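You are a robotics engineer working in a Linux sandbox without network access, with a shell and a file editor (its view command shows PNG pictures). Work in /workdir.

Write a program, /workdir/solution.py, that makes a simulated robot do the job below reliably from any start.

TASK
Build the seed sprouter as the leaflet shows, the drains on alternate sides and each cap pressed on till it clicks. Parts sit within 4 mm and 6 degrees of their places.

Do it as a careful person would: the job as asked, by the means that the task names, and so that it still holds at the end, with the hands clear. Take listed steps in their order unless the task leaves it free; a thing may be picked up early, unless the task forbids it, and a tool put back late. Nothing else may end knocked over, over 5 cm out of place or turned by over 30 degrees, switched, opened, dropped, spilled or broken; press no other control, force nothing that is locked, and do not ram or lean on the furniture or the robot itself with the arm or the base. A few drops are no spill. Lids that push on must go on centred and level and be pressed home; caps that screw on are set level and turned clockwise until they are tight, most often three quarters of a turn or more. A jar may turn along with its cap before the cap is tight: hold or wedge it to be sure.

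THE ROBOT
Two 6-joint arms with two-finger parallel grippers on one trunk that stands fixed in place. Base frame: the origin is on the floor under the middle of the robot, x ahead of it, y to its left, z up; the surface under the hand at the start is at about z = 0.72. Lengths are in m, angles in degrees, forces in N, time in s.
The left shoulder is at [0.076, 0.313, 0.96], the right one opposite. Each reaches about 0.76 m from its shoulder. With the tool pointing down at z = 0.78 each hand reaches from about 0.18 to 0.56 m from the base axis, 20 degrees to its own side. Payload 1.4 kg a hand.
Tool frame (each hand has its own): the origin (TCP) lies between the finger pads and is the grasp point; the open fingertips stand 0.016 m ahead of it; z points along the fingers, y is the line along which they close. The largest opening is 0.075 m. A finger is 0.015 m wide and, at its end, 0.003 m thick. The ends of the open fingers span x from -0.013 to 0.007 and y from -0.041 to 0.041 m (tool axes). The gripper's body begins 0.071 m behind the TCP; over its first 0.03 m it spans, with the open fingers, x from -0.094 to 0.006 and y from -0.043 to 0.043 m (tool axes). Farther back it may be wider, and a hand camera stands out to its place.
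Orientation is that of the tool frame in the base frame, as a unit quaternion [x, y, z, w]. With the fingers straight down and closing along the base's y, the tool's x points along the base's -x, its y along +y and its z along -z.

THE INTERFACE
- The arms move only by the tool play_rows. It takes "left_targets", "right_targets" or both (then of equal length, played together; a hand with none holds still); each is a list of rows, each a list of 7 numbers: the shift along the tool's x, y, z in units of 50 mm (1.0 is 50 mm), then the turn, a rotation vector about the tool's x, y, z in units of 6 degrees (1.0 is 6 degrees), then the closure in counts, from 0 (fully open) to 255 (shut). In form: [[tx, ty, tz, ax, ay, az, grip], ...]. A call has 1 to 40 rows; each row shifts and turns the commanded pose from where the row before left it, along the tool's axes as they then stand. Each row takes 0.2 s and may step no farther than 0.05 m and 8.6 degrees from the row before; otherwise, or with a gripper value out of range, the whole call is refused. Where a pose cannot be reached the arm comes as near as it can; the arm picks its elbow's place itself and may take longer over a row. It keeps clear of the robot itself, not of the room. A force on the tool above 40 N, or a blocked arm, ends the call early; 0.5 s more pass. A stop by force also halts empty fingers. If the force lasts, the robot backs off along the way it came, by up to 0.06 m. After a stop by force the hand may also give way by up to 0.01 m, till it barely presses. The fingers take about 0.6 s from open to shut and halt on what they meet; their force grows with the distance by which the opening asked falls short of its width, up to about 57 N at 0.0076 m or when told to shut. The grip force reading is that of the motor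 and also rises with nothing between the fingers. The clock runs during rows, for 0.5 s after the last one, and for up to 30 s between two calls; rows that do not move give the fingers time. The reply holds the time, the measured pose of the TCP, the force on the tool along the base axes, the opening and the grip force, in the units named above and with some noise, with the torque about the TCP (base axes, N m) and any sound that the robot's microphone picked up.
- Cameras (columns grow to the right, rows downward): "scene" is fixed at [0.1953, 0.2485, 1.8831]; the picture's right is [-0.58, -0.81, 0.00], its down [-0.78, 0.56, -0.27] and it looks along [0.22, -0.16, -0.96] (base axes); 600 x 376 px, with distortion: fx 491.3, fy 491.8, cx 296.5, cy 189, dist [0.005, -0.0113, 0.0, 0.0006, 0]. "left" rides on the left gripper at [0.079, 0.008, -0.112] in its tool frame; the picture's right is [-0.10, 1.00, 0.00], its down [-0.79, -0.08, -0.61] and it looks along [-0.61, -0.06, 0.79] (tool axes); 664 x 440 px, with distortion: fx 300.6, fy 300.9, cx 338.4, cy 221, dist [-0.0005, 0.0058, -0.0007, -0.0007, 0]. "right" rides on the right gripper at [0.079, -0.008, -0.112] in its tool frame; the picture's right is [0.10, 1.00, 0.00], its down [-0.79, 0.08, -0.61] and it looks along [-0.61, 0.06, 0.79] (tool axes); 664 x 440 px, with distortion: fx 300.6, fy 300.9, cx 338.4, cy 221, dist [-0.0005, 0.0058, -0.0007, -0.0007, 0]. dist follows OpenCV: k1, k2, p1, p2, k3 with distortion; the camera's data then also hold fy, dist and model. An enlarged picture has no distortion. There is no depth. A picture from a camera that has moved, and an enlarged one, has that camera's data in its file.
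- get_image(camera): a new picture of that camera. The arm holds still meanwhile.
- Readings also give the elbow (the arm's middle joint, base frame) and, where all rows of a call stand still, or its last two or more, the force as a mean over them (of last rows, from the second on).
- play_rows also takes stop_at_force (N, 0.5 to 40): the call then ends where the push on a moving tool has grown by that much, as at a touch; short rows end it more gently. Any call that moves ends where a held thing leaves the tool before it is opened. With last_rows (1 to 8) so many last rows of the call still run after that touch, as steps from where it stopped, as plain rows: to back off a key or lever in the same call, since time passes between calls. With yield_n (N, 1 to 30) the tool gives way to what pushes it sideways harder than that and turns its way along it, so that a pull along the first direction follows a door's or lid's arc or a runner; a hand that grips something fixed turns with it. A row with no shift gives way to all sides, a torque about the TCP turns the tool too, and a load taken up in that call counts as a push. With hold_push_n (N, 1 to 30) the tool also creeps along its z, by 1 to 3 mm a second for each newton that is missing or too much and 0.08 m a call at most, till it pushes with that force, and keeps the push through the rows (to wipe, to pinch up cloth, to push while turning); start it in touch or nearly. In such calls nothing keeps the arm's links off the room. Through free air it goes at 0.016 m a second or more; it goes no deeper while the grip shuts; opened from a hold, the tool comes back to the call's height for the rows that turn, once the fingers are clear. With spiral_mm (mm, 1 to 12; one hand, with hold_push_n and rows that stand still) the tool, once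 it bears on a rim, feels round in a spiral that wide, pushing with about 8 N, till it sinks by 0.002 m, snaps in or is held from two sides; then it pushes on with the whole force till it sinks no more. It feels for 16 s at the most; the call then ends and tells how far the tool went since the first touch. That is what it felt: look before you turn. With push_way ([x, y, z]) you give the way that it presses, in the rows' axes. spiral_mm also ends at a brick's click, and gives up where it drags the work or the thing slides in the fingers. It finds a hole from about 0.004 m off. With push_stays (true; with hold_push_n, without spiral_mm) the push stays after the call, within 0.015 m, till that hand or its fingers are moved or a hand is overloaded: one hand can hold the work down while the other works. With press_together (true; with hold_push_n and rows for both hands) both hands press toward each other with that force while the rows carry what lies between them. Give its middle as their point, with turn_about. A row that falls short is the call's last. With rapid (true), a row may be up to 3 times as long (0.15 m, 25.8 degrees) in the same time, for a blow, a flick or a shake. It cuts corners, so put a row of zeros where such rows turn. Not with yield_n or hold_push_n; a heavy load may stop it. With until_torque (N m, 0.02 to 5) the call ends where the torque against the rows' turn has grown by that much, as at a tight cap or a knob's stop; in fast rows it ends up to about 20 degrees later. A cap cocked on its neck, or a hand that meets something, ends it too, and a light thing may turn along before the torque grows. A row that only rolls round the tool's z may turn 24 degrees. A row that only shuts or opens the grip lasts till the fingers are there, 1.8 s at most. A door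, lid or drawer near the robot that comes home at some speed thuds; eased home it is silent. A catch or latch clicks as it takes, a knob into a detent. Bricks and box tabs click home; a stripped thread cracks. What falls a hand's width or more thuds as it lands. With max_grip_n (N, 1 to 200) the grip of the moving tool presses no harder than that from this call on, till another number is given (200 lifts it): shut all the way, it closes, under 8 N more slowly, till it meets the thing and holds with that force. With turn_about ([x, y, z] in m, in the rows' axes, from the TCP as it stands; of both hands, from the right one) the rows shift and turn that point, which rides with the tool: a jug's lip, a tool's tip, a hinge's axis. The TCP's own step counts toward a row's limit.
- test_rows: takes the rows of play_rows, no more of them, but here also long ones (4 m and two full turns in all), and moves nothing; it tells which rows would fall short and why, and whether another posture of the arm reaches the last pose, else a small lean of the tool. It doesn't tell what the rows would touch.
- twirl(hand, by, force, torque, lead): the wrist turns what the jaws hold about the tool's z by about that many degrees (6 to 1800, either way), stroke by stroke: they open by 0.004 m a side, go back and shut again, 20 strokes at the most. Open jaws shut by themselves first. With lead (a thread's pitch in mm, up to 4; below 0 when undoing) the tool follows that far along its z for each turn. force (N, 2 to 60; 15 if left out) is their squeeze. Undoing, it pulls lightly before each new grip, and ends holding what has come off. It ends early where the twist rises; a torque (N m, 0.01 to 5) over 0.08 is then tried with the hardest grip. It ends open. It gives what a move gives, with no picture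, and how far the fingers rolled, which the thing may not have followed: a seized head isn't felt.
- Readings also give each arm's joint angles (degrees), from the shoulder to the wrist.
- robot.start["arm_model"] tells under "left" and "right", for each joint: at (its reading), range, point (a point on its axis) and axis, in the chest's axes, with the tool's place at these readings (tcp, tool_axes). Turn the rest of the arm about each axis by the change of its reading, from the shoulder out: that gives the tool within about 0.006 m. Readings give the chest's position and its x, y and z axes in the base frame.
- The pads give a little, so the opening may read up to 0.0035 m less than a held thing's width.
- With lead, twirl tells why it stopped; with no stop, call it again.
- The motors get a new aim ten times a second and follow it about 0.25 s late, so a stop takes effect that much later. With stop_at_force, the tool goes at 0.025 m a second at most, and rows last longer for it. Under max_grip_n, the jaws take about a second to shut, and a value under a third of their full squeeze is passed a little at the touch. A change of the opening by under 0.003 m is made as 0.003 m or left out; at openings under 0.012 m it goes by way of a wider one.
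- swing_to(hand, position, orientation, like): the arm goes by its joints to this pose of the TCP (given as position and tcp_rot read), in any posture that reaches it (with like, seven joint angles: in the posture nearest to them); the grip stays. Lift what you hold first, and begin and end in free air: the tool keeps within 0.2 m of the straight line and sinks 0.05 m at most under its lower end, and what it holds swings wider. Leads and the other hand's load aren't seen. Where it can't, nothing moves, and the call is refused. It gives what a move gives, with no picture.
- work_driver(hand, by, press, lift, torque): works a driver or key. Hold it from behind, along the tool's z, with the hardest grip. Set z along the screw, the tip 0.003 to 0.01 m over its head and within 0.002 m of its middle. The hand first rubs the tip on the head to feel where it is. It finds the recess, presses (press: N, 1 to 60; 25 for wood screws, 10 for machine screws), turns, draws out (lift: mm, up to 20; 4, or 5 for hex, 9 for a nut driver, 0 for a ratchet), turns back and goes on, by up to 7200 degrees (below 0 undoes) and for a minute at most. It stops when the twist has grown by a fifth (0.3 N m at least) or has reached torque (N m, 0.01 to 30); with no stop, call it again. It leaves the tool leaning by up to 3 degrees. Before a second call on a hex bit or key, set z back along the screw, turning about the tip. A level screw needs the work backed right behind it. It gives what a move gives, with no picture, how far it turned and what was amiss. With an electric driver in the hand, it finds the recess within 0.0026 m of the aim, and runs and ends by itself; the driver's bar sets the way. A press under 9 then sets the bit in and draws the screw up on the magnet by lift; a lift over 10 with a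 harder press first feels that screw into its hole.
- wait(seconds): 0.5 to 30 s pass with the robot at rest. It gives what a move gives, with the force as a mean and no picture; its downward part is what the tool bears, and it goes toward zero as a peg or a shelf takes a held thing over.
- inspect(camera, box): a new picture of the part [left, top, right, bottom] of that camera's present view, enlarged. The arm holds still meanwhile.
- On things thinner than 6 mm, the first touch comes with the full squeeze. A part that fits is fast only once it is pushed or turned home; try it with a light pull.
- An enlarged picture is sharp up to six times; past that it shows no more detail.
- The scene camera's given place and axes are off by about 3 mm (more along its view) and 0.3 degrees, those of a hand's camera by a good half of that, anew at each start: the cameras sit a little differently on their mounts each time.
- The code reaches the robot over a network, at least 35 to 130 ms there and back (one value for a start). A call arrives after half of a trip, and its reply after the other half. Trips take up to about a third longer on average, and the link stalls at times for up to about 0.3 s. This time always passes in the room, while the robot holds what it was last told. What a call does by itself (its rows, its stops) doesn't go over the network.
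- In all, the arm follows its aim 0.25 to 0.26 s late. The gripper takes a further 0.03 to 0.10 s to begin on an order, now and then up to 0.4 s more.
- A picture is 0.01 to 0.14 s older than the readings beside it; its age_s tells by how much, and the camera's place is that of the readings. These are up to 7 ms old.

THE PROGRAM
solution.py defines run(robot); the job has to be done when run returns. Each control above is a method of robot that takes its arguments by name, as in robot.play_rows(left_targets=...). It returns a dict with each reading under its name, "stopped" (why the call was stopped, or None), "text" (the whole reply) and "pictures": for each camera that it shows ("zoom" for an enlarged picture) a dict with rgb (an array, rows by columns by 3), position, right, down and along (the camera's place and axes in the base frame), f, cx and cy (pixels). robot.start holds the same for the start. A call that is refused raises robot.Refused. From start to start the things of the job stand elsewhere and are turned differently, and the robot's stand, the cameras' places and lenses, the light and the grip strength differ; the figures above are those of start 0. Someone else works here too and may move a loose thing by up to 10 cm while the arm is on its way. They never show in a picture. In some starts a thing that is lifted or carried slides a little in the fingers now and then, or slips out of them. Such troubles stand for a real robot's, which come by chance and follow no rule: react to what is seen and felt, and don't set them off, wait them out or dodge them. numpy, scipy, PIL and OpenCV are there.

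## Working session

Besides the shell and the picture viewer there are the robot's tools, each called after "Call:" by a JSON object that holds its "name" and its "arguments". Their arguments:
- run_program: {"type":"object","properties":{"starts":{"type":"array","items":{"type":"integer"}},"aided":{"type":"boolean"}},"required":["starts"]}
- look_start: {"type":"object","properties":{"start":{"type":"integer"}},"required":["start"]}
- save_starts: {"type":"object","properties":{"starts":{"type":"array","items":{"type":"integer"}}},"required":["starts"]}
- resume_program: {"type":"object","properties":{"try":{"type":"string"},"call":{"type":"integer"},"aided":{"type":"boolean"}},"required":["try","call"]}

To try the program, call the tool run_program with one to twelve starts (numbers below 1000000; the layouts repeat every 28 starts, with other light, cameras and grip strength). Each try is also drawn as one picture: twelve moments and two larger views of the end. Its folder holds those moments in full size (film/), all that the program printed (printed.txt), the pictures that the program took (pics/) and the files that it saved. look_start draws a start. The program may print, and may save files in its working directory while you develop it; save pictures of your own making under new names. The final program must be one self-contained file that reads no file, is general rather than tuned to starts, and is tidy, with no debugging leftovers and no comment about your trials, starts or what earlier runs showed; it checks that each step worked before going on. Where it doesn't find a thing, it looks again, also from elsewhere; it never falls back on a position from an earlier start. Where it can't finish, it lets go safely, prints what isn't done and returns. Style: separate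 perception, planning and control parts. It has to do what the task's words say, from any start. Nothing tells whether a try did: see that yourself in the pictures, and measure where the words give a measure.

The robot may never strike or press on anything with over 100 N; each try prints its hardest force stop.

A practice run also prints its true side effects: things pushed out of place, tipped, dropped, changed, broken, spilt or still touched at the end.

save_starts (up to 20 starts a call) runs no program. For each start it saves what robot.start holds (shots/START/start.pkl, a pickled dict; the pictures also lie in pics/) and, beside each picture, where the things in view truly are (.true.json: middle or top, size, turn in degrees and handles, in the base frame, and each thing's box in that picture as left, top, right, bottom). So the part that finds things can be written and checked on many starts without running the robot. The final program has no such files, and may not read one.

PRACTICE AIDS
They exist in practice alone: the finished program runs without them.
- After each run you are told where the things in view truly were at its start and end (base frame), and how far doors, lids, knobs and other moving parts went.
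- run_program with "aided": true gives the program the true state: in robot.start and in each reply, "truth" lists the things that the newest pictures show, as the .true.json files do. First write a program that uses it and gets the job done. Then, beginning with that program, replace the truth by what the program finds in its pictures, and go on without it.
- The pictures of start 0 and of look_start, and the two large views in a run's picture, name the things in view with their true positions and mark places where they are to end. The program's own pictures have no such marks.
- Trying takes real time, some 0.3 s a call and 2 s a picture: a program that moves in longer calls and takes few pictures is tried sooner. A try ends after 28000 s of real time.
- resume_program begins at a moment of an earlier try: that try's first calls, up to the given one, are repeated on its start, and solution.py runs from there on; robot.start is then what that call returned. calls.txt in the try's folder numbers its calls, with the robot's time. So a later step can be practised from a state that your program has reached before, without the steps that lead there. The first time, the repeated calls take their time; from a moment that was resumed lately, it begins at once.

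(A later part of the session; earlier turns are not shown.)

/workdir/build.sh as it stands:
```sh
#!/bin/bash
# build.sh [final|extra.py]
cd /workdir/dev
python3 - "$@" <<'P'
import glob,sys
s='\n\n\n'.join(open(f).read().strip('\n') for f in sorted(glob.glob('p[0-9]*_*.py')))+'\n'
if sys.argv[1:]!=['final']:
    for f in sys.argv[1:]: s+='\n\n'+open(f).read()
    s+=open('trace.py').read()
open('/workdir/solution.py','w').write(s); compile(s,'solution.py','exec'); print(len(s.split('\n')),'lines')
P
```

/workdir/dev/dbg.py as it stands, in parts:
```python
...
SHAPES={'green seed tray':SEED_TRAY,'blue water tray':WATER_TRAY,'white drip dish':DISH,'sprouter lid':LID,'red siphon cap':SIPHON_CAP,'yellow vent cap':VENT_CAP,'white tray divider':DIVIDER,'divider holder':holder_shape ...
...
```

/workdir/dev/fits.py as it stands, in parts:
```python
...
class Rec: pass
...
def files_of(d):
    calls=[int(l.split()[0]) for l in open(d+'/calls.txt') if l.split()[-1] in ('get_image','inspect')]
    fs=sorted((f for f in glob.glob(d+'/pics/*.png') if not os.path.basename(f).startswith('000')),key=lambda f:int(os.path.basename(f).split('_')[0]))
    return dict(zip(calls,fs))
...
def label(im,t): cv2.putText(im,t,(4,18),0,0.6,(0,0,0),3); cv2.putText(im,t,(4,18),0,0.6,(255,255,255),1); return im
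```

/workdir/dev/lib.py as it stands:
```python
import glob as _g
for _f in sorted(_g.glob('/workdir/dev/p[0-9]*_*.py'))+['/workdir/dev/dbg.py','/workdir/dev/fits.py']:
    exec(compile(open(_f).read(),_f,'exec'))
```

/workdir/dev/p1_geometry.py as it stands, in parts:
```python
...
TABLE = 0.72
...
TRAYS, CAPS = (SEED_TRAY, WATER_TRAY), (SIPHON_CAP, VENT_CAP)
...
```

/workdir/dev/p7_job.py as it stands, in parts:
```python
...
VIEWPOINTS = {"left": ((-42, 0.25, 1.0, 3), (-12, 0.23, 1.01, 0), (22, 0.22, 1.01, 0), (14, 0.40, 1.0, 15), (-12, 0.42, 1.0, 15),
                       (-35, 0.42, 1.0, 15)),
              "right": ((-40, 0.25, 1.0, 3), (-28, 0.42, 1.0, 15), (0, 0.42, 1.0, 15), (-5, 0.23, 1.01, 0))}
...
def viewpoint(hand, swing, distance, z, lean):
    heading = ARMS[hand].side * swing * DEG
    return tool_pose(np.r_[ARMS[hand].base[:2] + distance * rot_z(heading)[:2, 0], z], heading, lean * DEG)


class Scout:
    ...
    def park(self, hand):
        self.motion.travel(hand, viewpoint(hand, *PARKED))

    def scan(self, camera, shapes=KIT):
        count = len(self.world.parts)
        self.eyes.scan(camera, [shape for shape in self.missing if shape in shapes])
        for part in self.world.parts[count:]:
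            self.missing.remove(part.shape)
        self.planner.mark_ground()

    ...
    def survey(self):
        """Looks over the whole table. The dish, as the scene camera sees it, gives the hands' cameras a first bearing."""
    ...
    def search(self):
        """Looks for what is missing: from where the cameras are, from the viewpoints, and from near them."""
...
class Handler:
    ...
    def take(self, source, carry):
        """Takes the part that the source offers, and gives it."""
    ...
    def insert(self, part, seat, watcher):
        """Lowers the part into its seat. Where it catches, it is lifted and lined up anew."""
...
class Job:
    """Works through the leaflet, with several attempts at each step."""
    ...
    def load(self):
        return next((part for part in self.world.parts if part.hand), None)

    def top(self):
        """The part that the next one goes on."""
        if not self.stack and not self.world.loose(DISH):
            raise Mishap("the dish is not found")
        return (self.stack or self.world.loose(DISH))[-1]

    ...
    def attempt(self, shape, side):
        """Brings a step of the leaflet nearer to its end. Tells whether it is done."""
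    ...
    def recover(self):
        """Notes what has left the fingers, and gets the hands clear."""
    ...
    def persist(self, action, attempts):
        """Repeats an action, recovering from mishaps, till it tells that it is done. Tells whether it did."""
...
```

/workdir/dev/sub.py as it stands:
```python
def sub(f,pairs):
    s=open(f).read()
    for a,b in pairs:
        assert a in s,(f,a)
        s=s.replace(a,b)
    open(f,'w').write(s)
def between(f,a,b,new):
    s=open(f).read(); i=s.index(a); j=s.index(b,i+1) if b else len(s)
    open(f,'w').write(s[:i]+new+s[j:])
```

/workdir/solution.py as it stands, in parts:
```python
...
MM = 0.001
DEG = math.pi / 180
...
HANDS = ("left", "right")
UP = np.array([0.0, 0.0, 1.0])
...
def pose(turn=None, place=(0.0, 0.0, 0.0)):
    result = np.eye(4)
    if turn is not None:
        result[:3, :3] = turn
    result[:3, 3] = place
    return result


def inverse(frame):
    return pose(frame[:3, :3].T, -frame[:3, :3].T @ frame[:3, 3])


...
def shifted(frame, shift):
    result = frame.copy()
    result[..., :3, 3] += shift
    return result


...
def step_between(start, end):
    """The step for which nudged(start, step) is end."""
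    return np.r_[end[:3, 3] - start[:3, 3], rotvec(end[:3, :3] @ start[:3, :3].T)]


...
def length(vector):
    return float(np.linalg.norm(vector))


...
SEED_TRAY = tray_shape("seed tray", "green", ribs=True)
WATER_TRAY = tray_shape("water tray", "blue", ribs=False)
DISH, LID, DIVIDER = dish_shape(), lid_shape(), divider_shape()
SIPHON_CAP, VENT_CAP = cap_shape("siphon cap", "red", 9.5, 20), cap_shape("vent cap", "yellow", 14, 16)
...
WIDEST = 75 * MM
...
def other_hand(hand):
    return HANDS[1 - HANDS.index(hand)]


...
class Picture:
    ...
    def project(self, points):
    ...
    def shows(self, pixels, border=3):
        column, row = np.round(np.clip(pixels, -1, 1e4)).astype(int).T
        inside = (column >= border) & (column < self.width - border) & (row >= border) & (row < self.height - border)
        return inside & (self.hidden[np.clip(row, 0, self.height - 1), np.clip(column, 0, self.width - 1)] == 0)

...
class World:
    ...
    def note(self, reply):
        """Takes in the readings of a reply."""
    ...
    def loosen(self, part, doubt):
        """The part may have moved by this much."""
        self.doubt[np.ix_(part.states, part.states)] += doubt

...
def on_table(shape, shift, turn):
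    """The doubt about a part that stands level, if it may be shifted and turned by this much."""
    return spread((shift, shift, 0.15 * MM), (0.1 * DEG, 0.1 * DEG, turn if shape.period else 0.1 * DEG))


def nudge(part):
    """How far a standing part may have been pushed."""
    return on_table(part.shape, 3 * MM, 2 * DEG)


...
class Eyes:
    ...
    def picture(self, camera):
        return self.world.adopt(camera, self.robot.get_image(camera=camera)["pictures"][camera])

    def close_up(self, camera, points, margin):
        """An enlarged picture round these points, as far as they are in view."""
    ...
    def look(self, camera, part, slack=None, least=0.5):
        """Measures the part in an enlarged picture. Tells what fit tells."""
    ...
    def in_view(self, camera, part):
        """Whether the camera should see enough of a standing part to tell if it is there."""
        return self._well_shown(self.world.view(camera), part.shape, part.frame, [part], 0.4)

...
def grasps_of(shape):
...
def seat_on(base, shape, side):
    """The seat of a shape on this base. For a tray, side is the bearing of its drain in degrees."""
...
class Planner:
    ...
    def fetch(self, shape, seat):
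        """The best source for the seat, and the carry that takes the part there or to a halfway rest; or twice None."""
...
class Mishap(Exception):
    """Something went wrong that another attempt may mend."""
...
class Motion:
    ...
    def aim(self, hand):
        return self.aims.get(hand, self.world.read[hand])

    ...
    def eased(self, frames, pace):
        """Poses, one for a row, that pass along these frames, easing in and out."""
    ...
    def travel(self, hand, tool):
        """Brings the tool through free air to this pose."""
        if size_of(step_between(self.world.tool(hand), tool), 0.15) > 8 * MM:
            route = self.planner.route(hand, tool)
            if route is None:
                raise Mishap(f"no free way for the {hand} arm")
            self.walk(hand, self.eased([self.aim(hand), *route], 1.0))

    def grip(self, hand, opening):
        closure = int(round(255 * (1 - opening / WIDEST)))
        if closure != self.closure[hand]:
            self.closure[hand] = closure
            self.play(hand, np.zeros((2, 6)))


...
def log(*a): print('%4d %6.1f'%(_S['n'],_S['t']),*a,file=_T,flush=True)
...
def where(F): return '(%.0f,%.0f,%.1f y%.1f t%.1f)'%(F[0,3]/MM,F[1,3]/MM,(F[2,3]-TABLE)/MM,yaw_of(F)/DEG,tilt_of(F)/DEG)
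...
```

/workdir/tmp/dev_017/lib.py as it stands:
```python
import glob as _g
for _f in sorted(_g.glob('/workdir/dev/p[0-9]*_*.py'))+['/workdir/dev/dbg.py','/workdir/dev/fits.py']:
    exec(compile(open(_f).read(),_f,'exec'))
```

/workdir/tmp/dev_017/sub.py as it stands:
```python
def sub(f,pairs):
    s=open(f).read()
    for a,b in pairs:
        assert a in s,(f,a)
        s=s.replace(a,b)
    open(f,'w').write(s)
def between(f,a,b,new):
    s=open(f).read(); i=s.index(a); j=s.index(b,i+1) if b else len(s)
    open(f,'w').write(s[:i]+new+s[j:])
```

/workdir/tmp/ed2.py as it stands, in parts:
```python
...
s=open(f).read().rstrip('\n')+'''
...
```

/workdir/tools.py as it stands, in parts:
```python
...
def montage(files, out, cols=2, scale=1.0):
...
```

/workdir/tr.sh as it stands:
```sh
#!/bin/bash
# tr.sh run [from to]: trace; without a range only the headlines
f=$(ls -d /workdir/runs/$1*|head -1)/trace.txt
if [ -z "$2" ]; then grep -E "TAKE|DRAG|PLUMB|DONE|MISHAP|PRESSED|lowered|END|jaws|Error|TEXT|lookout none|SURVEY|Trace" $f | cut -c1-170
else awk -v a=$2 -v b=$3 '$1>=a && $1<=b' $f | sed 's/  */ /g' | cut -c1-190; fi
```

View /workdir/tmp/a.png

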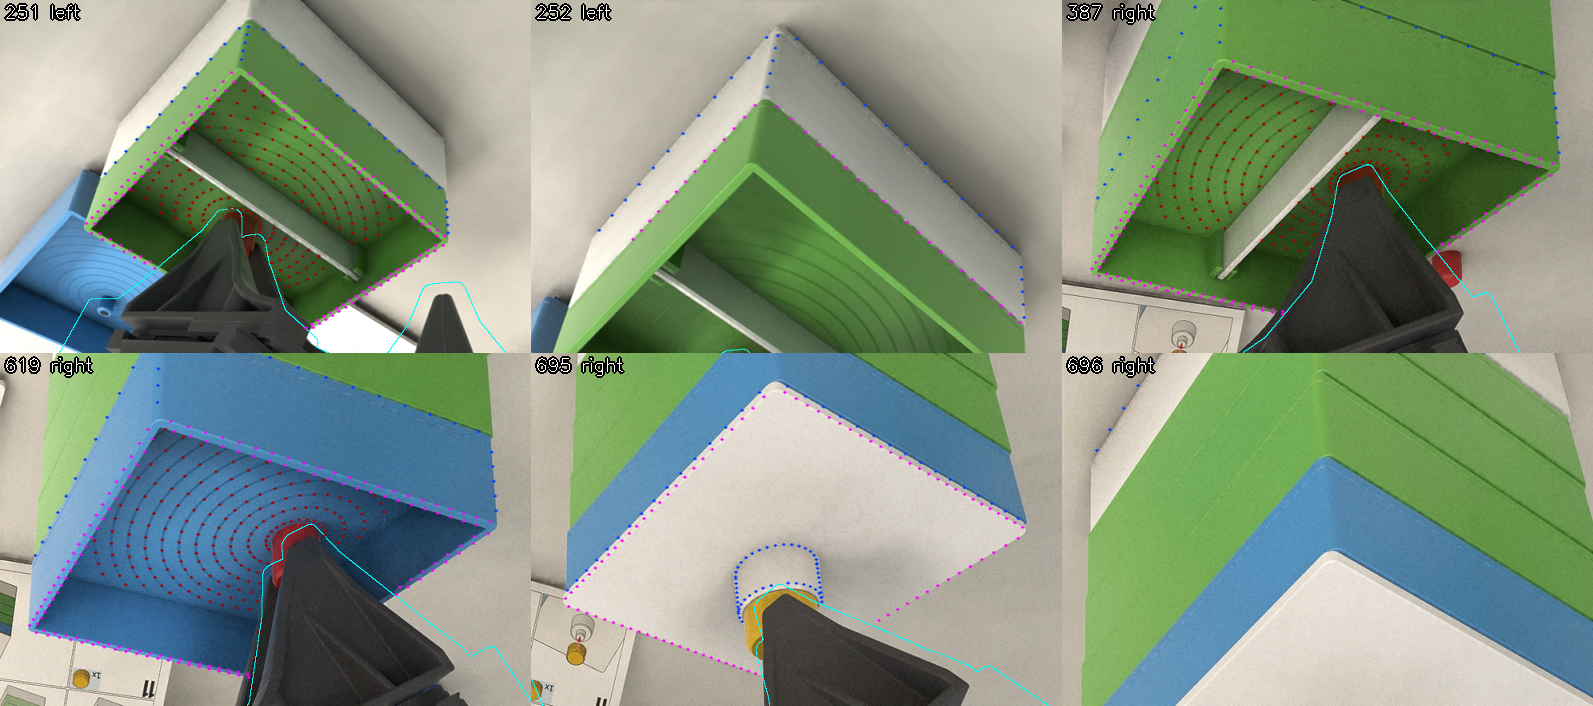

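```bash
cd /workdir && sed -i 's#f=$(ls -d /workdir/runs/$1\*|head -1)/trace.txt#f=/workdir/runs/$1/trace.txt#' tr.sh; for s in 37 40 34; do n=$(grep "left the tool" runs/018_start$s/trace.txt | head -1 | awk '{print $1}'); echo "== $s $n"; ./tr.sh 018_start$s $((n-7)) $((n+2)) | grep -v " fit " | cut -c1-170; done; ./tr.sh 018_start40 | grep -B3 -A8 "sit right"
```

```text
== 37 379
 372 438.7 play r 8 d=42.9 g194 (431.3 -440.4 62.5) F [0.8, -0.1, 1.0] o=18.0 
 374 441.0 play r 7 d=29.5 g194 (430.0 -440.6 33.0) F [-1.9, -0.3, 1.5] o=18.0 
 376 442.5 play r 2 d=0.0 g255 (429.2 -440.5 31.8) F [-0.4, -0.1, 1.3] o=2.0 
 376 442.5 ADD divider (434,-439,7.9 y108.6 t0.1)
 377 444.7 play r 8 d=70.0 g255 (429.4 -440.4 100.3) F [0.4, 0.6, -1.4] o=2.0 
 378 444.7 held off plan [-1.0 -0.0 -1.2|0.0 -0.2 -0.0]
 378 444.7 INSTALL divider on (425,-51,109.6 y-89.8 t0.3)
 379 447.9 play r 17 d=393.4 g255 (437.3 -141.0 221.1) F [0.2, -0.4, -2.0] o=0.0 stopped in row 11 (right hand): the held thing left the tool; the commanded pose is now t
 379 447.9 TEXT heard: thud / stopped in row 11 (right hand): the held thing left the tool; the commanded pose is now the measured one
 379 447.9 MISHAP the right arm was stopped: stopped in row 11 (right hand): the held thing left the tool; the commanded pose is now the measured one
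== 40 603
 596 676.4 play r 7 d=40.0 g194 (447.2 -104.8 76.7) F [0.2, 0.8, 1.6] o=18.0 
 598 678.6 play r 7 d=31.9 g194 (448.1 -103.9 44.8) F [-1.0, -0.4, 1.8] o=18.0 
 600 680.0 play r 2 d=0.0 g255 (448.3 -104.4 43.7) F [-2.1, -2.0, 0.2] o=2.4 
 601 682.2 play r 8 d=70.0 g255 (448.2 -104.2 109.7) F [-0.1, -0.7, -3.3] o=2.4 
 602 682.2 held off plan [-0.1 0.0 -0.5|0.2 -0.2 0.0]
 603 687.7 play r 26 d=218.8 g255 (308.3 84.8 230.1) F [0.5, 1.1, 0.8] o=0.0 stopped in row 20 (right hand): the held thing left the tool; the commanded pose is now the m
 603 687.7 TEXT heard: thud / stopped in row 20 (right hand): the held thing left the tool; the commanded pose is now the measured one
 603 687.7 MISHAP the right arm was stopped: stopped in row 20 (right hand): the held thing left the tool; the commanded pose is now the measured one
== 34 74
 69 60.6 play l 8 d=41.6 g194 (304.3 170.4 67.0) F [-0.7, 1.5, 1.0] o=17.9 
 71 62.7 play l 6 d=29.0 g194 (305.2 169.7 38.0) F [0.7, -0.2, 2.0] o=17.9 
 73 64.1 play l 2 d=0.0 g255 (304.4 169.3 37.7) F [0.0, 0.3, 1.9] o=2.6 
 74 66.2 play l 8 d=70.0 g255 (305.6 168.7 106.3) F [1.3, 0.1, -2.2] o=0.0 stopped in row 8 (left hand): the held thing left the tool; the commanded pose is now the measu
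 74 66.2 TEXT stopped in row 8 (left hand): the held thing left the tool; the commanded pose is now the measured one
 74 66.2 MISHAP the left arm was stopped: stopped in row 8 (left hand): the held thing left the tool; the commanded pose is now the measured one
 76 66.2 ADD seed tray (264,124,0.0 y-121.1 t0.0)
 76 66.2 TAKE seed tray (405,520,-0.0 y-7.0 t0.0) left lean 10 cost 1.7 
  95   86.4 DONE seed tray rel [0.1 -0.2 0.0|-0.0 -0.1 0.0] at (472,100,39.0 y-90.1 t0.1)
  95   86.4 TAKE divider (450,-257,8.0 y97.5 t0.0) right lean 30 cost 2.3 
 155  153.7   lowered [0.2 -1.5 0.9|-0.3 -0.1 -0.2] lag 2.9
 162  157.4 MISHAP the divider does not sit right
 162  157.4 TAKE divider (474,100,51.7 y89.8 t2.5) left lean 10 cost 1.2 
 220  224.8   lowered [0.7 0.9 -1.4|-0.1 0.1 0.0] lag 1.9
 227  228.6 DONE divider rel [1.0 0.4 -0.6|1.6 0.1 0.3] at (473,101,49.5 y90.1 t1.5)
 227  228.6 TAKE siphon cap (621,330,-0.0 y0.0 t0.0) left lean 30 cost 2.8 
 264  274.0   lowered [0.6 0.2 -0.2|-0.1 0.2 0.0] lag 2.8
 267  277.8    TEXT heard: snap
 268  279.7   PRESSED clicked True
 270  279.7   PLUMB [ 0.1 -0.7]
```

```bash
cd /workdir && ./tr.sh 018_start40 603 640 | grep -v " fit " | cut -c1-150 | head -12; ./tr.sh 018_start37 379 420 | grep -v " fit " | cut -c1-150 | head; cd dev; cat > pv.py <<'EOF'
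# pv.py run scale cols n.. : plain pictures by call number
from lib import *
F=files_of('/workdir/runs/'+sys.argv[1]); ims=[]
for n in sys.argv[4:]:
    k=min(c for c in F if c>=int(n)); im=cv2.imread(F[k]); ims.append(label(cv2.resize(im,(int(664*float(sys.argv[2])),int(440*float(sys.argv[2]))),interpolation=cv2.INTER_AREA),'%d %s'%(k,F[k].split('_')[-1][:-4])))
montage(ims,'/workdir/tmp/a.png',int(sys.argv[3]))
EOF
python3 - <<'EOF'
from lib import *
F=files_of('/workdir/runs/018_start37'); print([(k,F[k].split('_')[-1][:-4]) for k in F if 379<k<440 and 'zoom' not in F[k]])
EOF
```

```text
 603 687.7 play r 26 d=218.8 g255 (308.3 84.8 230.1) F [0.5, 1.1, 0.8] o=0.0 stopped in row 20 (right hand): the held thing left the tool; the command
 603 687.7 TEXT heard: thud / stopped in row 20 (right hand): the held thing left the tool; the commanded pose is now the measured one
 603 687.7 MISHAP the right arm was stopped: stopped in row 20 (right hand): the held thing left the tool; the commanded pose is now the measured one
 610 687.7 ADD water tray (273,37,0.0 y-7.7 t0.0)
 610 687.7 TAKE water tray (273,37,0.0 y-7.7 t0.0) left lean 10 cost 2.0 
 611 694.9 play r 20 d=487.2 g255 (287.9 -346.4 283.2) F [2.7, 0.0, 1.1] o=0.0 
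 612 695.9 play l 2 d=0.0 g194 (287.0 338.9 273.3) F [0.2, -0.5, 0.5] o=17.6 
 613 700.7 play l 21 d=377.3 g194 (331.1 24.2 111.8) F [-2.5, 2.5, 0.3] o=17.6 
 615 703.3 play l 8 d=40.8 g194 (330.9 23.3 71.9) F [-2.5, 0.9, 0.8] o=17.6 
 617 705.5 play l 7 d=31.1 g194 (330.9 22.9 41.8) F [-0.9, 0.6, 1.8] o=17.6 
 619 707.4 play l 2 d=0.0 g255 (330.1 22.1 41.8) F [-1.3, 0.2, 2.0] o=2.4 
 620 709.6 play l 8 d=70.0 g255 (331.1 21.6 107.5) F [1.8, -2.0, -2.8] o=2.4 
 379 447.9 play r 17 d=393.4 g255 (437.3 -141.0 221.1) F [0.2, -0.4, -2.0] o=0.0 stopped in row 11 (right hand): the held thing left the tool; the com
 379 447.9 TEXT heard: thud / stopped in row 11 (right hand): the held thing left the tool; the commanded pose is now the measured one
 379 447.9 MISHAP the right arm was stopped: stopped in row 11 (right hand): the held thing left the tool; the commanded pose is now the measured one
 387 451.3 play r 6 d=69.8 g255 (432.2 -105.1 278.2) F [-2.5, -0.3, -2.6] o=0.0 
 390 454.0 play r 8 d=182.6 g255 (253.9 -143.0 282.6) F [2.4, 1.8, 1.4] o=0.0 
 393 457.4 play r 11 d=204.6 g255 (282.1 -338.7 269.4) F [1.6, -0.2, 1.9] o=0.0 
 394 458.6 play l 2 d=0.0 g255 (287.7 339.5 273.2) F [-0.1, 0.6, -0.3] o=0.0 
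 395 461.6 play l 12 d=319.0 g255 (403.7 57.7 284.4) F [-4.3, 2.8, -2.3] o=0.0 
 399 465.4 play l 12 d=320.1 g255 (287.1 339.8 272.0) F [2.0, 0.4, 0.8] o=0.0 
 400 467.1 play r 5 d=61.8 g255 (288.0 -282.0 291.5) F [-2.0, 0.2, -1.6] o=0.0 
[(380, 'left'), (383, 'right'), (386, 'scene'), (389, 'right'), (392, 'right'), (398, 'left'), (403, 'right'), (406, 'right'), (409, 'left'), (413, 'left'), (416, 'left'), (418, 'left'), (420, 'left'), (424, 'right'), (428, 'right'), (433, 'left'), (438, 'right')]
```

```bash
cd /workdir/dev && rm -f ../tmp/a.png && python3 pv.py 018_start37 0.8 3 383 386 389 392 406 424
```

```text
(no output)
```

View /workdir/tmp/a.png

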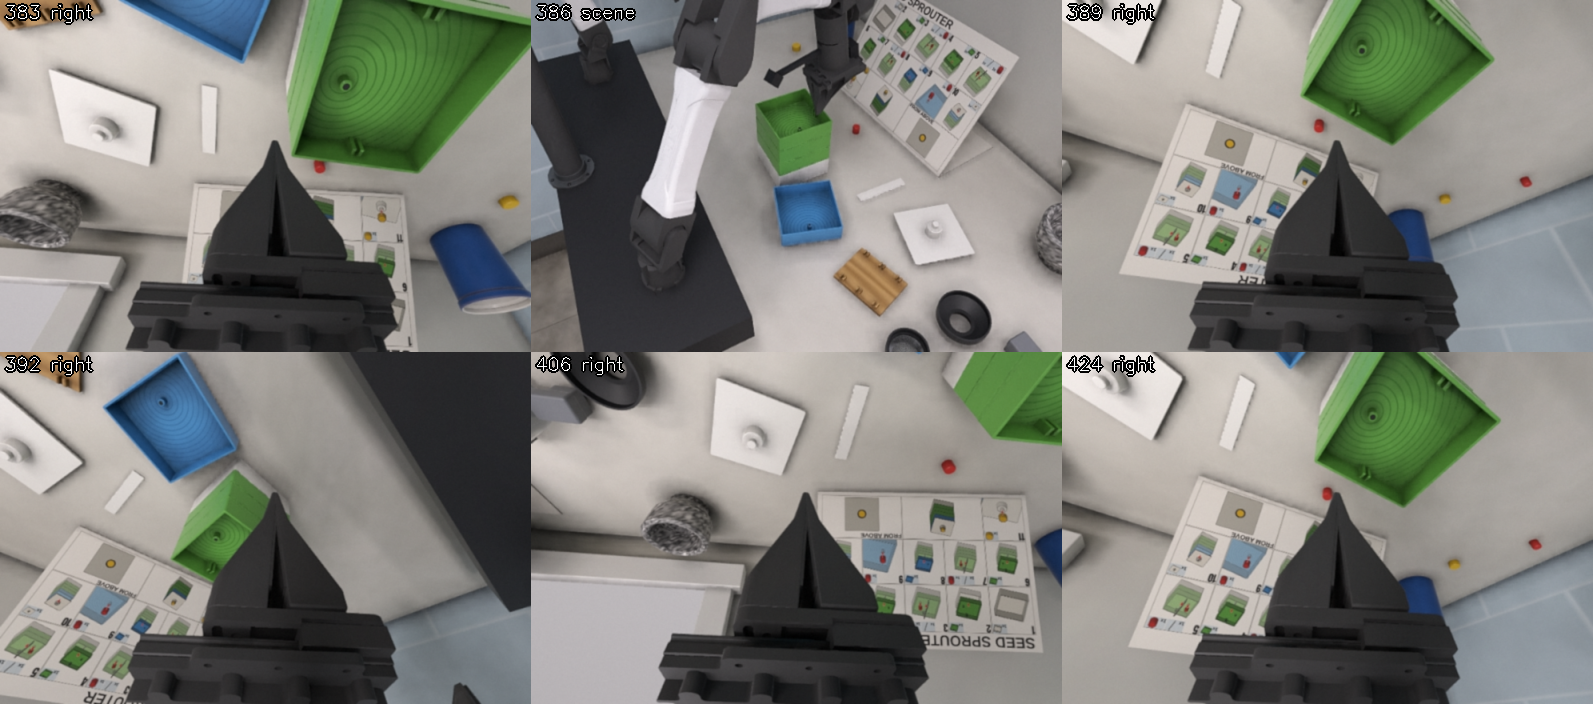

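```bash
cd /workdir
python3 - <<'EOF'
import sys; sys.path.insert(0,'/workdir/dev')
from sub import *
between('/workdir/dev/p7_job.py','        for _ in range(4):\n            for part, shift in ((base','            offset = (dish','''        for _ in range(6):
            self.world.loosen(base, on_table(base.shape, 1.5 * MM, 0.5 * DEG))
            if not self.eyes.look(watcher, base, nudge(base)):
                return
''')
EOF
cat > dev/x_drop.py <<'EOF'
def run(robot):
    import pickle
    job = Job(robot); w, H, M, P, S, E = job.world, job.handler, job.motion, job.planner, job.scout, job.eyes
    rng = np.random.default_rng(int(abs(robot.start['pictures']['left']['rgb'].astype(int).sum()) % 100000))
    job.persist(lambda: S.survey() or True, 2); S.search()
    job.persist(lambda: job.attempt(SEED_TRAY, -90), 4)
    H.wary = False
    def walk_drop(hand, aims, k, opening):
        frames = [M.aim(hand)] + list(aims); steps = [step_between(pose(), inverse(a) @ b) for a, b in zip(frames, frames[1:])][:k + 2]
        g = int(round(255 * (1 - opening / WIDEST)))
        rows = [[float(v) for v in np.r_[s[:3] / (50 * MM), s[3:] / (6 * DEG)]] + [255 if i < k else g] for i, s in enumerate(steps)][-40:]
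        w.note(robot.play_rows(**{hand + '_targets': rows})); M.closure[hand] = g
        log('DROP at', where(frames[min(k + 1, len(frames) - 1)]))
    def drop(shape, low):
        seat = seat_on(job.top(), shape, 90)
        if shape is VENT_CAP: seat = seat_on(job.top(), SIPHON_CAP, 90)
        source, carry = P.fetch(shape, seat)
        if not carry: return
        lift = M.lift
        if low:
            def lift2(hand, height):
                read = w.read[hand]; aims = M.eased([read, shifted(read, height * UP)], 0.35)
                walk_drop(hand, aims, int(rng.integers(2, 7)), grasps_of(shape).width + 8 * MM); raise Mishap('dropped')
            M.lift = lift2
        try:
            part = H.take(source, carry); hand = part.hand
            route = P.route(hand, shifted(carry.seat.frame, (carry.seat.entry + rng.uniform(0, 0.07)) * UP) @ inverse(part.frame))
            aims = M.eased([M.aim(hand), *route], 1.0)
            walk_drop(hand, aims, int(len(aims) * rng.uniform(0.25, 0.9)), grasps_of(shape).width + 8 * MM)
        except Mishap: pass
        M.lift = lift
        if job.load(): w.parts.remove(job.load())
        job.recover(); S.park(carry.hand)
    shots = []
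    def shoot(tag):
        for camera, view in [('scene', None)] + [(h, v) for h in HANDS for v in VIEWPOINTS[h]]:
            if view:
                S.park(other_hand(camera)); M.grip(camera, 0.0); M.travel(camera, viewpoint(camera, *view))
            S.missing = []; E.scan.__func__(E, camera, []) if False else None
            known = [p for p in w.parts if p.built and E.in_view(camera, p)]
            for p in known[-1:]: E.look(camera, p)
            pic = E.picture(camera); truth = _S['truth']
            shots.append((tag, _S['n'], camera, pic.pose.copy(), np.packbits(pic.hidden), truth, None))
            things = truth['things'] if isinstance(truth, dict) and 'things' in truth else truth
            if isinstance(things, dict): things = things.get(camera, [])
            try:
                for t in things:
                    c = np.array(t['centre'])
                    if tag == 'small' and ('cap' in t['name'] or t['name'] == 'white tray divider') and pic.shows(pic.project(c[None]), 20)[0] and (camera == 'scene' or length(c - pic.eye) < 0.47):
                        z = E.close_up(camera, c[None], 75 * MM if 'divider' in t['name'] else 30 * MM)
                        shots.append((tag, _S['n'], camera, z.pose.copy(), np.packbits(z.hidden), None, t))
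            except Exception: log(traceback.format_exc())
        S.park('right'); S.park('left')
        open('shots.bin', 'wb').write(pickle.dumps((shots, [(p.shape.name, getattr(p.shape, 'slots', None), p.frame, p.built) for p in w.parts])))
    for shape, low in [(DIVIDER, True), (DIVIDER, False), (DIVIDER, False), (SIPHON_CAP, True), (SIPHON_CAP, False), (SIPHON_CAP, False), (SIPHON_CAP, False), (VENT_CAP, False)]:
        try: drop(shape, low)
        except Mishap: pass
    shoot('small')
    for shape, low in [(SEED_TRAY, False), (WATER_TRAY, False), (LID, False)]:
        try:
            if shape is LID: drop(shape, low)
            else: drop(shape, low)
        except Mishap: pass
    shoot('large')
EOF
./build.sh x_drop.py; python3 - <<'EOF'
import json,glob
f=glob.glob('/workdir/shots/0/pics/*scene*.true.json')[0]; d=json.load(open(f)); print(d.keys(), d['things'][0], [t for t in d['things'] if 'cap' in t['name']][0])
EOF
grep -rn "truth" /workdir/runs/00*/solution.py | head -5
```

```text
2301 lines
dict_keys(['time_s', 'things']) {'name': 'green seed tray', 'centre': [0.468, 0.275, 0.741], 'size': [0.13, 0.13, 0.042], 'yaw': -12.0, 'tilt': 0, 'foot_top_z': [0.72, 0.762], 'box': [184, 200, 257, 275]} {'name': 'red siphon cap', 'centre': [0.305, 0.185, 0.73], 'size': [0.019, 0.019, 0.02], 'yaw': 46.0, 'tilt': 0, 'foot_top_z': [0.72, 0.74], 'box': [288, 269, 297, 278]}
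/workdir/runs/005_start0/solution.py:80:        print([t for t in r['truth'] if 'green' in t['name']])
/workdir/runs/006_start0/solution.py:61:        c=[t for t in r['truth'] if name in t['name']]
/workdir/runs/007_start0/solution.py:61:        c=[t for t in r['truth'] if name in t['name']]
/workdir/runs/008_start0/solution.py:61:        c=[t for t in r['truth'] if name in t['name']]
/workdir/runs/008_start0/solution.py:75:    for t in robot.start['truth']: seen[t['name'],tuple(t['centre'])]=t
```

Call:
{"name": "run_program", "arguments": {"starts": [0,2,6,7,9,11], "aided": true}}

```text
start 0: the program ran to its end; ended at 336 s after 297 calls; force stops 0; side effects: none; picture: runs/019_start0/film.png
truly, at the start (base frame, m): green seed tray middle [0.468, 0.275, 0.741], turned -12.0 degrees; white tray divider middle [0.423, -0.263, 0.739], turned -109.0 degrees; green seed tray middle [0.606, 0.548, 0.741], turned 59.0 degrees; white tray divider middle [0.41, -0.301, 0.739], turned -109.0 degrees; green seed tray middle [0.263, 0.524, 0.741], turned 140.0 degrees; white tray divider middle [0.397, -0.339, 0.739], turned -109.0 degrees; blue water tray middle [0.39, -0.117, 0.741], turned -80.0 degrees; sprouter lid middle [0.588, -0.196, 0.74], turned -88.0 degrees; red siphon cap middle [0.305, 0.185, 0.73], turned 46.0 degrees; red siphon cap middle [0.559, 0.148, 0.73], turned 58.0 degrees; red siphon cap middle [0.49, 0.438, 0.73], turned 102.0 degrees; red siphon cap middle [0.558, 0.054, 0.73], turned -55.0 degrees; yellow vent cap middle [0.6, 0.269, 0.728], turned 163.0 degrees; white drip dish middle [0.422, 0.05, 0.743], turned -90.0 degrees; divider holder middle [0.41, -0.301, 0.728], turned -109.0 degrees; froth sieve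 middle [0.397, -0.45, 0.734], turned -90.0 degrees
truly, at the end (base frame, m): green seed tray middle [0.421, 0.051, 0.78], turned -90.0 degrees; white tray divider middle [0.424, -0.262, 0.739], turned -110.0 degrees; green seed tray middle [0.606, 0.548, 0.741], turned 59.0 degrees; white tray divider middle [0.41, -0.299, 0.739], turned -109.0 degrees; green seed tray middle [0.393, 0.434, 0.741], turned 125.0 degrees; white tray divider middle [0.397, -0.339, 0.739], turned -109.0 degrees; blue water tray middle [0.432, -0.093, 0.741], turned 8.0 degrees; sprouter lid middle [0.567, 0.019, 0.75], turned -93.0 degrees; red siphon cap middle [0.367, 0.135, 0.73], turned 45.0 degrees; red siphon cap middle [0.532, 0.109, 0.73], turned 51.0 degrees; yellow vent cap middle [0.549, 0.157, 0.728], turned 141.0 degrees; divider holder middle [0.41, -0.3, 0.728], turned -109.0 degrees; froth sieve middle [0.397, -0.45, 0.734], turned -90.0 degrees; feed hopper middle [0.517, -0.45, 0.741], turned -90.0 degrees; juicer lid middle [0.422, -0.582, 0.768], turned 90.0 degrees; white drip dish middle [0.422, 0.05, 0.743], turned -90.0 degrees

start 2: the program ran to its end; ended at 365 s after 324 calls; force stops 0; side effects: none; picture: runs/019_start2/film.png
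truly, at the start (base frame, m): green seed tray middle [0.524, 0.18, 0.741], turned 178.0 degrees; white tray divider middle [0.501, -0.271, 0.739], turned -81.0 degrees; green seed tray middle [0.331, 0.286, 0.741], turned -57.0 degrees; white tray divider middle [0.507, -0.311, 0.739], turned -81.0 degrees; green seed tray middle [0.414, 0.521, 0.741], turned -71.0 degrees; white tray divider middle [0.514, -0.35, 0.739], turned -81.0 degrees; blue water tray middle [0.57, -0.062, 0.741], turned 1.0 degrees; sprouter lid middle [0.319, -0.183, 0.74], turned 155.0 degrees; red siphon cap middle [0.521, 0.401, 0.73], turned 29.0 degrees; red siphon cap middle [0.469, 0.314, 0.73], turned 118.0 degrees; red siphon cap middle [0.494, 0.356, 0.73], turned 18.0 degrees; red siphon cap middle [0.645, 0.205, 0.73], turned -82.0 degrees; yellow vent cap middle [0.671, 0.369, 0.728], turned 132.0 degrees; white drip dish middle [0.422, 0.0, 0.743], turned -90.0 degrees; divider holder middle [0.507, -0.311, 0.728], turned -81.0 degrees
truly, at the end (base frame, m): green seed tray middle [0.419, 0.136, 0.741], turned 88.0 degrees; white tray divider middle [0.5, -0.271, 0.739], turned -81.0 degrees; green seed tray middle [0.421, -0.001, 0.78], turned -90.0 degrees; white tray divider middle [0.422, -0.05, 0.771], turned -134.0 degrees; green seed tray middle [0.414, 0.521, 0.741], turned -71.0 degrees; white tray divider middle [0.494, -0.153, 0.721], turned -9.0 degrees; blue water tray middle [0.426, -0.006, 0.821], turned 84.0 degrees; sprouter lid middle [0.382, -0.019, 0.861], turned 179.0 degrees; red siphon cap middle [0.537, 0.337, 0.73], turned 19.0 degrees; red siphon cap middle [0.468, 0.314, 0.73], turned 118.0 degrees; red siphon cap middle [0.515, 0.268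, 0.73], turned 5.0 degrees; red siphon cap middle [0.558, 0.062, 0.73], turned -103.0 degrees; yellow vent cap middle [0.512, 0.091, 0.734], turned -33.0 degrees; froth sieve middle [0.397, -0.5, 0.734], turned -90.0 degrees; divider holder middle [0.507, -0.31, 0.728], turned -81.0 degrees; feed hopper middle [0.517, -0.5, 0.741], turned -90.0 degrees

start 6: the program ran to its end; ended at 373 s after 308 calls; force stops 0; side effects: none; picture: runs/019_start6/film.png
truly, at the start (base frame, m): green seed tray middle [0.251, 0.119, 0.741], turned -122.0 degrees; white tray divider middle [0.492, -0.269, 0.739], turned -63.0 degrees; green seed tray middle [0.435, 0.336, 0.741], turned 47.0 degrees; white tray divider middle [0.51, -0.305, 0.739], turned -63.0 degrees; green seed tray middle [0.403, 0.521, 0.741], turned -7.0 degrees; white tray divider middle [0.529, -0.34, 0.739], turned -63.0 degrees; blue water tray middle [0.415, -0.146, 0.741], turned -90.0 degrees; sprouter lid middle [0.582, -0.03, 0.74], turned -10.0 degrees; red siphon cap middle [0.571, 0.588, 0.73], turned 136.0 degrees; red siphon cap middle [0.712, 0.334, 0.73], turned -105.0 degrees; red siphon cap middle [0.538, 0.076, 0.73], turned 176.0 degrees; red siphon cap middle [0.554, 0.477, 0.73], turned 85.0 degrees; yellow vent cap middle [0.55, 0.188, 0.728], turned 119.0 degrees; white drip dish middle [0.422, 0.0, 0.743], turned -90.0 degrees; divider holder middle [0.51, -0.305, 0.728], turned -63.0 degrees; froth sieve middle [0.397, -0.5, 0.734], turned -90.0 degrees
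truly, at the end (base frame, m): green seed tray middle [0.422, -0.001, 0.78], turned -90.0 degrees; white tray divider middle [0.491, -0.268, 0.739], turned -62.0 degrees; green seed tray middle [0.445, 0.156, 0.752], turned 87.0 degrees; white tray divider middle [0.428, -0.048, 0.787], turned 180.0 degrees; green seed tray middle [0.403, 0.521, 0.741], turned -7.0 degrees; white tray divider middle [0.422, -0.017, 0.771], turned -76.0 degrees; blue water tray middle [0.429, -0.024, 0.823], turned 80.0 degrees; sprouter lid middle [0.297, 0.153, 0.74], turned -4.0 degrees; red siphon cap middle [0.554, 0.477, 0.73], turned 85.0 degrees; yellow vent cap middle [0.556, 0.13, 0.728], turned 114.0 degrees; froth sieve middle [0.397, -0.5, 0.734], turned -90.0 degrees; divider holder middle [0.51, -0.303, 0.728], turned -62.0 degrees; feed hopper middle [0.517, -0.5, 0.741], turned -90.0 degrees; juicer lid middle [0.422, -0.632, 0.768], turned 90.0 degrees; white drip dish middle [0.422, 0.0, 0.743], turned -90.0 degrees

start 7: the program ran to its end; ended at 382 s after 325 calls; force stops 0; side effects: none; picture: runs/019_start7/film.png
truly, at the start (base frame, m): green seed tray middle [0.434, 0.28, 0.741], turned -10.0 degrees; white tray divider middle [0.476, -0.194, 0.739], turned -89.0 degrees; green seed tray middle [0.496, 0.447, 0.741], turned -1.0 degrees; white tray divider middle [0.476, -0.234, 0.739], turned -89.0 degrees; green seed tray middle [0.412, 0.629, 0.741], turned -130.0 degrees; white tray divider middle [0.477, -0.274, 0.739], turned -89.0 degrees; blue water tray middle [0.434, -0.074, 0.741], turned -84.0 degrees; sprouter lid middle [0.734, -0.194, 0.74], turned -60.0 degrees; red siphon cap middle [0.598, 0.36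, 0.73], turned -17.0 degrees; red siphon cap middle [0.648, 0.147, 0.73], turned -9.0 degrees; red siphon cap middle [0.582, 0.241, 0.73], turned 113.0 degrees; red siphon cap middle [0.539, 0.249, 0.73], turned -127.0 degrees; yellow vent cap middle [0.711, 0.417, 0.728], turned 161.0 degrees; juicer lid middle [0.472, -0.532, 0.768], turned 90.0 degrees; froth sieve middle [0.447, -0.4, 0.734], turned -90.0 degrees; grey pulp cup middle [0.452, -0.665, 0.767], turned -90.0 degrees
truly, at the end (base frame, m): green seed tray middle [0.433, 0.28, 0.741], turned -10.0 degrees; white tray divider middle [0.58, -0.064, 0.721], turned -65.0 degrees; green seed tray middle [0.472, 0.099, 0.78], turned -90.0 degrees; white tray divider middle [0.518, 0.009, 0.721], turned -79.0 degrees; green seed tray middle [0.61, 0.279, 0.752], turned 165.0 degrees; white tray divider middle [0.478, -0.275, 0.739], turned -89.0 degrees; blue water tray middle [0.309, -0.012, 0.741], turned -21.0 degrees; sprouter lid middle [0.53, 0.064, 0.821], turned -11.0 degrees; red siphon cap middle [0.518, 0.13, 0.78], turned -39.0 degrees; red siphon cap middle [0.485, 0.086, 0.78], turned 83.0 degrees; red siphon cap middle [0.542, 0.249, 0.731], turned -126.0 degrees; yellow vent cap middle [0.496, 0.12, 0.778], turned -74.0 degrees; froth sieve middle [0.447, -0.4, 0.734], turned -90.0 degrees; divider holder middle [0.477, -0.235, 0.728], turned -89.0 degrees; juicer lid middle [0.472, -0.532, 0.768], turned 90.0 degrees; feed hopper middle [0.567, -0.4, 0.741], turned -90.0 degrees

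start 9: the program ran to its end; ended at 379 s after 317 calls; force stops 0; side effects: none; picture: runs/019_start9/film.png
truly, at the start (base frame, m): green seed tray middle [0.529, 0.133, 0.741], turned -90.0 degrees; white tray divider middle [0.408, -0.363, 0.739], turned -71.0 degrees; green seed tray middle [0.531, 0.32, 0.741], turned -10.0 degrees; white tray divider middle [0.421, -0.401, 0.739], turned -71.0 degrees; green seed tray middle [0.231, 0.406, 0.741], turned -29.0 degrees; white tray divider middle [0.433, -0.439, 0.739], turned -71.0 degrees; blue water tray middle [0.377, -0.213, 0.741], turned -107.0 degrees; sprouter lid middle [0.599, -0.37, 0.74], turned -105.0 degrees; red siphon cap middle [0.493, 0.477, 0.73], turned -55.0 degrees; red siphon cap middle [0.301, 0.179, 0.73], turned -60.0 degrees; red siphon cap middle [0.622, -0.024, 0.73], turned 25.0 degrees; red siphon cap middle [0.399, 0.235, 0.73], turned -108.0 degrees; yellow vent cap middle [0.654, 0.389, 0.728], turned -83.0 degrees; white drip dish middle [0.422, -0.05, 0.743], turned -90.0 degrees
truly, at the end (base frame, m): green seed tray middle [0.421, -0.05, 0.78], turned -90.0 degrees; white tray divider middle [0.408, -0.362, 0.739], turned -72.0 degrees; green seed tray middle [0.479, 0.162, 0.741], turned 68.0 degrees; white tray divider middle [0.485, -0.209, 0.721], turned -115.0 degrees; green seed tray middle [0.231, 0.406, 0.741], turned -29.0 degrees; white tray divider middle [0.477, -0.306, 0.721], turned -95.0 degrees; blue water tray middle [0.343, -0.197, 0.741], turned -15.0 degrees; sprouter lid middle [0.449, -0.07, 0.821], turned -92.0 degrees; red siphon cap middle [0.403, 0.053, 0.73], turned -61.0 degrees; red siphon cap middle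 [0.542, -0.066, 0.73], turned 19.0 degrees; yellow vent cap middle [0.621, 0.206, 0.728], turned -81.0 degrees; divider holder middle [0.42, -0.399, 0.728], turned -72.0 degrees; froth sieve middle [0.397, -0.55, 0.734], turned -90.0 degrees; feed hopper middle [0.517, -0.55, 0.741], turned -90.0 degrees; white drip dish middle [0.422, -0.05, 0.743], turned -90.0 degrees; juicer lid middle [0.422, -0.682, 0.768], turned 90.0 degrees

start 11: the program ran to its end; ended at 351 s after 313 calls; force stops 0; side effects: none; picture: runs/019_start11/film.png
truly, at the start (base frame, m): green seed tray middle [0.269, 0.142, 0.741], turned -91.0 degrees; white tray divider middle [0.394, -0.266, 0.739], turned -118.0 degrees; green seed tray middle [0.372, 0.33, 0.741], turned -168.0 degrees; white tray divider middle [0.376, -0.301, 0.739], turned -118.0 degrees; green seed tray middle [0.416, 0.563, 0.741], turned 159.0 degrees; white tray divider middle [0.357, -0.336, 0.739], turned -118.0 degrees; blue water tray middle [0.374, -0.12, 0.741], turned 178.0 degrees; sprouter lid middle [0.628, -0.217, 0.74], turned 0.0 degrees; red siphon cap middle [0.661, 0.248, 0.73], turned -54.0 degrees; red siphon cap middle [0.505, 0.436, 0.73], turned -143.0 degrees; red siphon cap middle [0.545, 0.142, 0.73], turned 151.0 degrees; red siphon cap middle [0.588, 0.4, 0.73], turned -123.0 degrees; yellow vent cap middle [0.538, 0.389, 0.728], turned 87.0 degrees; white drip dish middle [0.422, 0.05, 0.743], turned -90.0 degrees; divider holder middle [0.376, -0.301, 0.728], turned -118.0 degrees
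truly, at the end (base frame, m): green seed tray middle [0.421, 0.051, 0.78], turned -90.0 degrees; white tray divider middle [0.442, -0.205, 0.721], turned -7.0 degrees; green seed tray middle [0.421, 0.184, 0.741], turned 90.0 degrees; white tray divider middle [0.519, -0.015, 0.721], turned 132.0 degrees; green seed tray middle [0.416, 0.563, 0.741], turned 159.0 degrees; white tray divider middle [0.357, -0.336, 0.739], turned -118.0 degrees; blue water tray middle [0.351, -0.086, 0.741], turned 162.0 degrees; sprouter lid middle [0.56, -0.004, 0.743], turned 1.0 degrees; red siphon cap middle [0.695, 0.003, 0.73], turned 153.0 degrees; red siphon cap middle [0.512, 0.233, 0.73], turned -170.0 degrees; red siphon cap middle [0.544, 0.141, 0.73], turned 152.0 degrees; red siphon cap middle [0.46, 0.049, 0.78], turned 171.0 degrees; yellow vent cap middle [0.529, 0.29, 0.728], turned 85.0 degrees; divider holder middle [0.375, -0.302, 0.728], turned -118.0 degrees; froth sieve middle [0.397, -0.45, 0.734], turned -90.0 degrees; feed hopper middle [0.517, -0.45, 0.741], turned -90.0 degrees
```

```bash
cd /workdir/dev && cat > d1.py <<'EOF'
from lib import *
def shots(run):
    d='/workdir/runs/'+run; S,parts=pickle.loads(open(d+'/shots.bin','rb').read()); F=files_of(d); out=[]
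    for tag,n,cam,P,hid,truth,t in S:
        r=Rec(); r.n,r.cam,r.P,r.hid,r.dir,r.tag,r.truth,r.t=n,cam,P,hid,d,tag,truth,t; out.append(r)
    return out,parts
def things(S,tag):
    th={}
    for r in S:
        if r.tag==tag and r.truth:
            for t in r.truth: th[t['name'],tuple(np.round(t['centre'],2))]=t
    return list(th.values())
if __name__=='__main__':
    ims=[]
    for s in (0,2,6,7,9,11):
        S,parts=shots('019_start%d'%s)
        print(s,'; '.join('%s z%.0f t%s'%(t['name'].split()[-2][:3]+t['name'].split()[-1][:3],(t['centre'][2]-TABLE)/MM,t['tilt']) for t in things(S,'small') if 'cap' in t['name'] or t['name']=='white tray divider'))
        print('   ','; '.join('%s z%.0f t%s'%(t['name'],(t['centre'][2]-TABLE)/MM,t['tilt']) for t in things(S,'large') if t['name'] in SHAPES and SHAPES[t['name']] in (LID,*TRAYS)))
        ims.append(label(cv2.imread(files_of(S[0].dir)[[r for r in S if r.tag=='large' and r.cam=='right'][0].n]),str(s)))
    montage([cv2.resize(i,None,fx=.8,fy=.8) for i in ims],'/workdir/tmp/a.png',3)
EOF
rm -f ../tmp/a.png; python3 d1.py; grep -h -E "DROP|Trace|Error" ../runs/019_start2/trace.txt
```

```text
0 tradiv z19 t0; tradiv z19 t9; tradiv z19 t11; sipcap z10 t0; sipcap z10 t0; sipcap z10 t0; vencap z8 t0; sipcap z10 t0
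    green seed tray z60 t0; green seed tray z21 t0; green seed tray z21 t0; blue water tray z21 t0; sprouter lid z30 t10
2 tradiv z19 t0; tradiv z69 t92; tradiv z1 t90; sipcap z10 t0; sipcap z10 t0; sipcap z10 t0; sipcap z10 t0; vencap z14 t85
    green seed tray z21 t0; green seed tray z60 t0; green seed tray z21 t0; blue water tray z101 t4; sprouter lid z141 t4
6 tradiv z19 t0; tradiv z68 t89; tradiv z51 t90; sipcap z10 t180; sipcap z10 t0; sipcap z59 t90; sipcap z10 t0; vencap z8 t0
    green seed tray z60 t0; green seed tray z32 t11; green seed tray z21 t0; blue water tray z103 t4; sprouter lid z20 t0
7 tradiv z1 t90; tradiv z1 t90; tradiv z19 t0; sipcap z60 t0; sipcap z60 t0; sipcap z10 t0; vencap z58 t180; sipcap z60 t0
    green seed tray z21 t0; green seed tray z60 t0; green seed tray z32 t11; blue water tray z21 t0; sprouter lid z101 t0
9 tradiv z19 t12; tradiv z1 t90; tradiv z1 t90; sipcap z60 t0; sipcap z10 t0; sipcap z10 t0; sipcap z10 t0; vencap z8 t0
    green seed tray z60 t0; green seed tray z21 t0; green seed tray z21 t0; blue water tray z21 t0; sprouter lid z101 t0
11 tradiv z1 t90; tradiv z1 t90; tradiv z19 t0; sipcap z10 t0; sipcap z10 t0; sipcap z10 t0; sipcap z60 t0; vencap z8 t0
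    green seed tray z60 t0; green seed tray z21 t0; green seed tray z21 t0; blue water tray z21 t0; sprouter lid z23 t0
 109   99.3 DROP at (500,-273,81.1 y9.1 t169.9)
 124  120.7 DROP at (436,-27,151.2 y3.2 t160.9)
 140  141.9 DROP at (486,-127,133.1 y3.2 t161.9)
 150  156.9 DROP at (471,312,73.7 y9.8 t167.9)
 162  174.0 DROP at (537,301,104.0 y9.5 t167.9)
 174  190.8 DROP at (514,246,108.2 y-7.0 t168.1)
 186  209.4 DROP at (540,44,141.0 y-24.2 t147.7)
 198  231.4 DROP at (523,39,156.4 y-27.8 t140.0)
 267  287.2 DROP at (382,34,205.5 y-56.3 t169.1)
 279  309.1 DROP at (492,-10,209.9 y85.6 t150.5)
 291  329.7 DROP at (404,-15,233.0 y47.0 t169.4)
```

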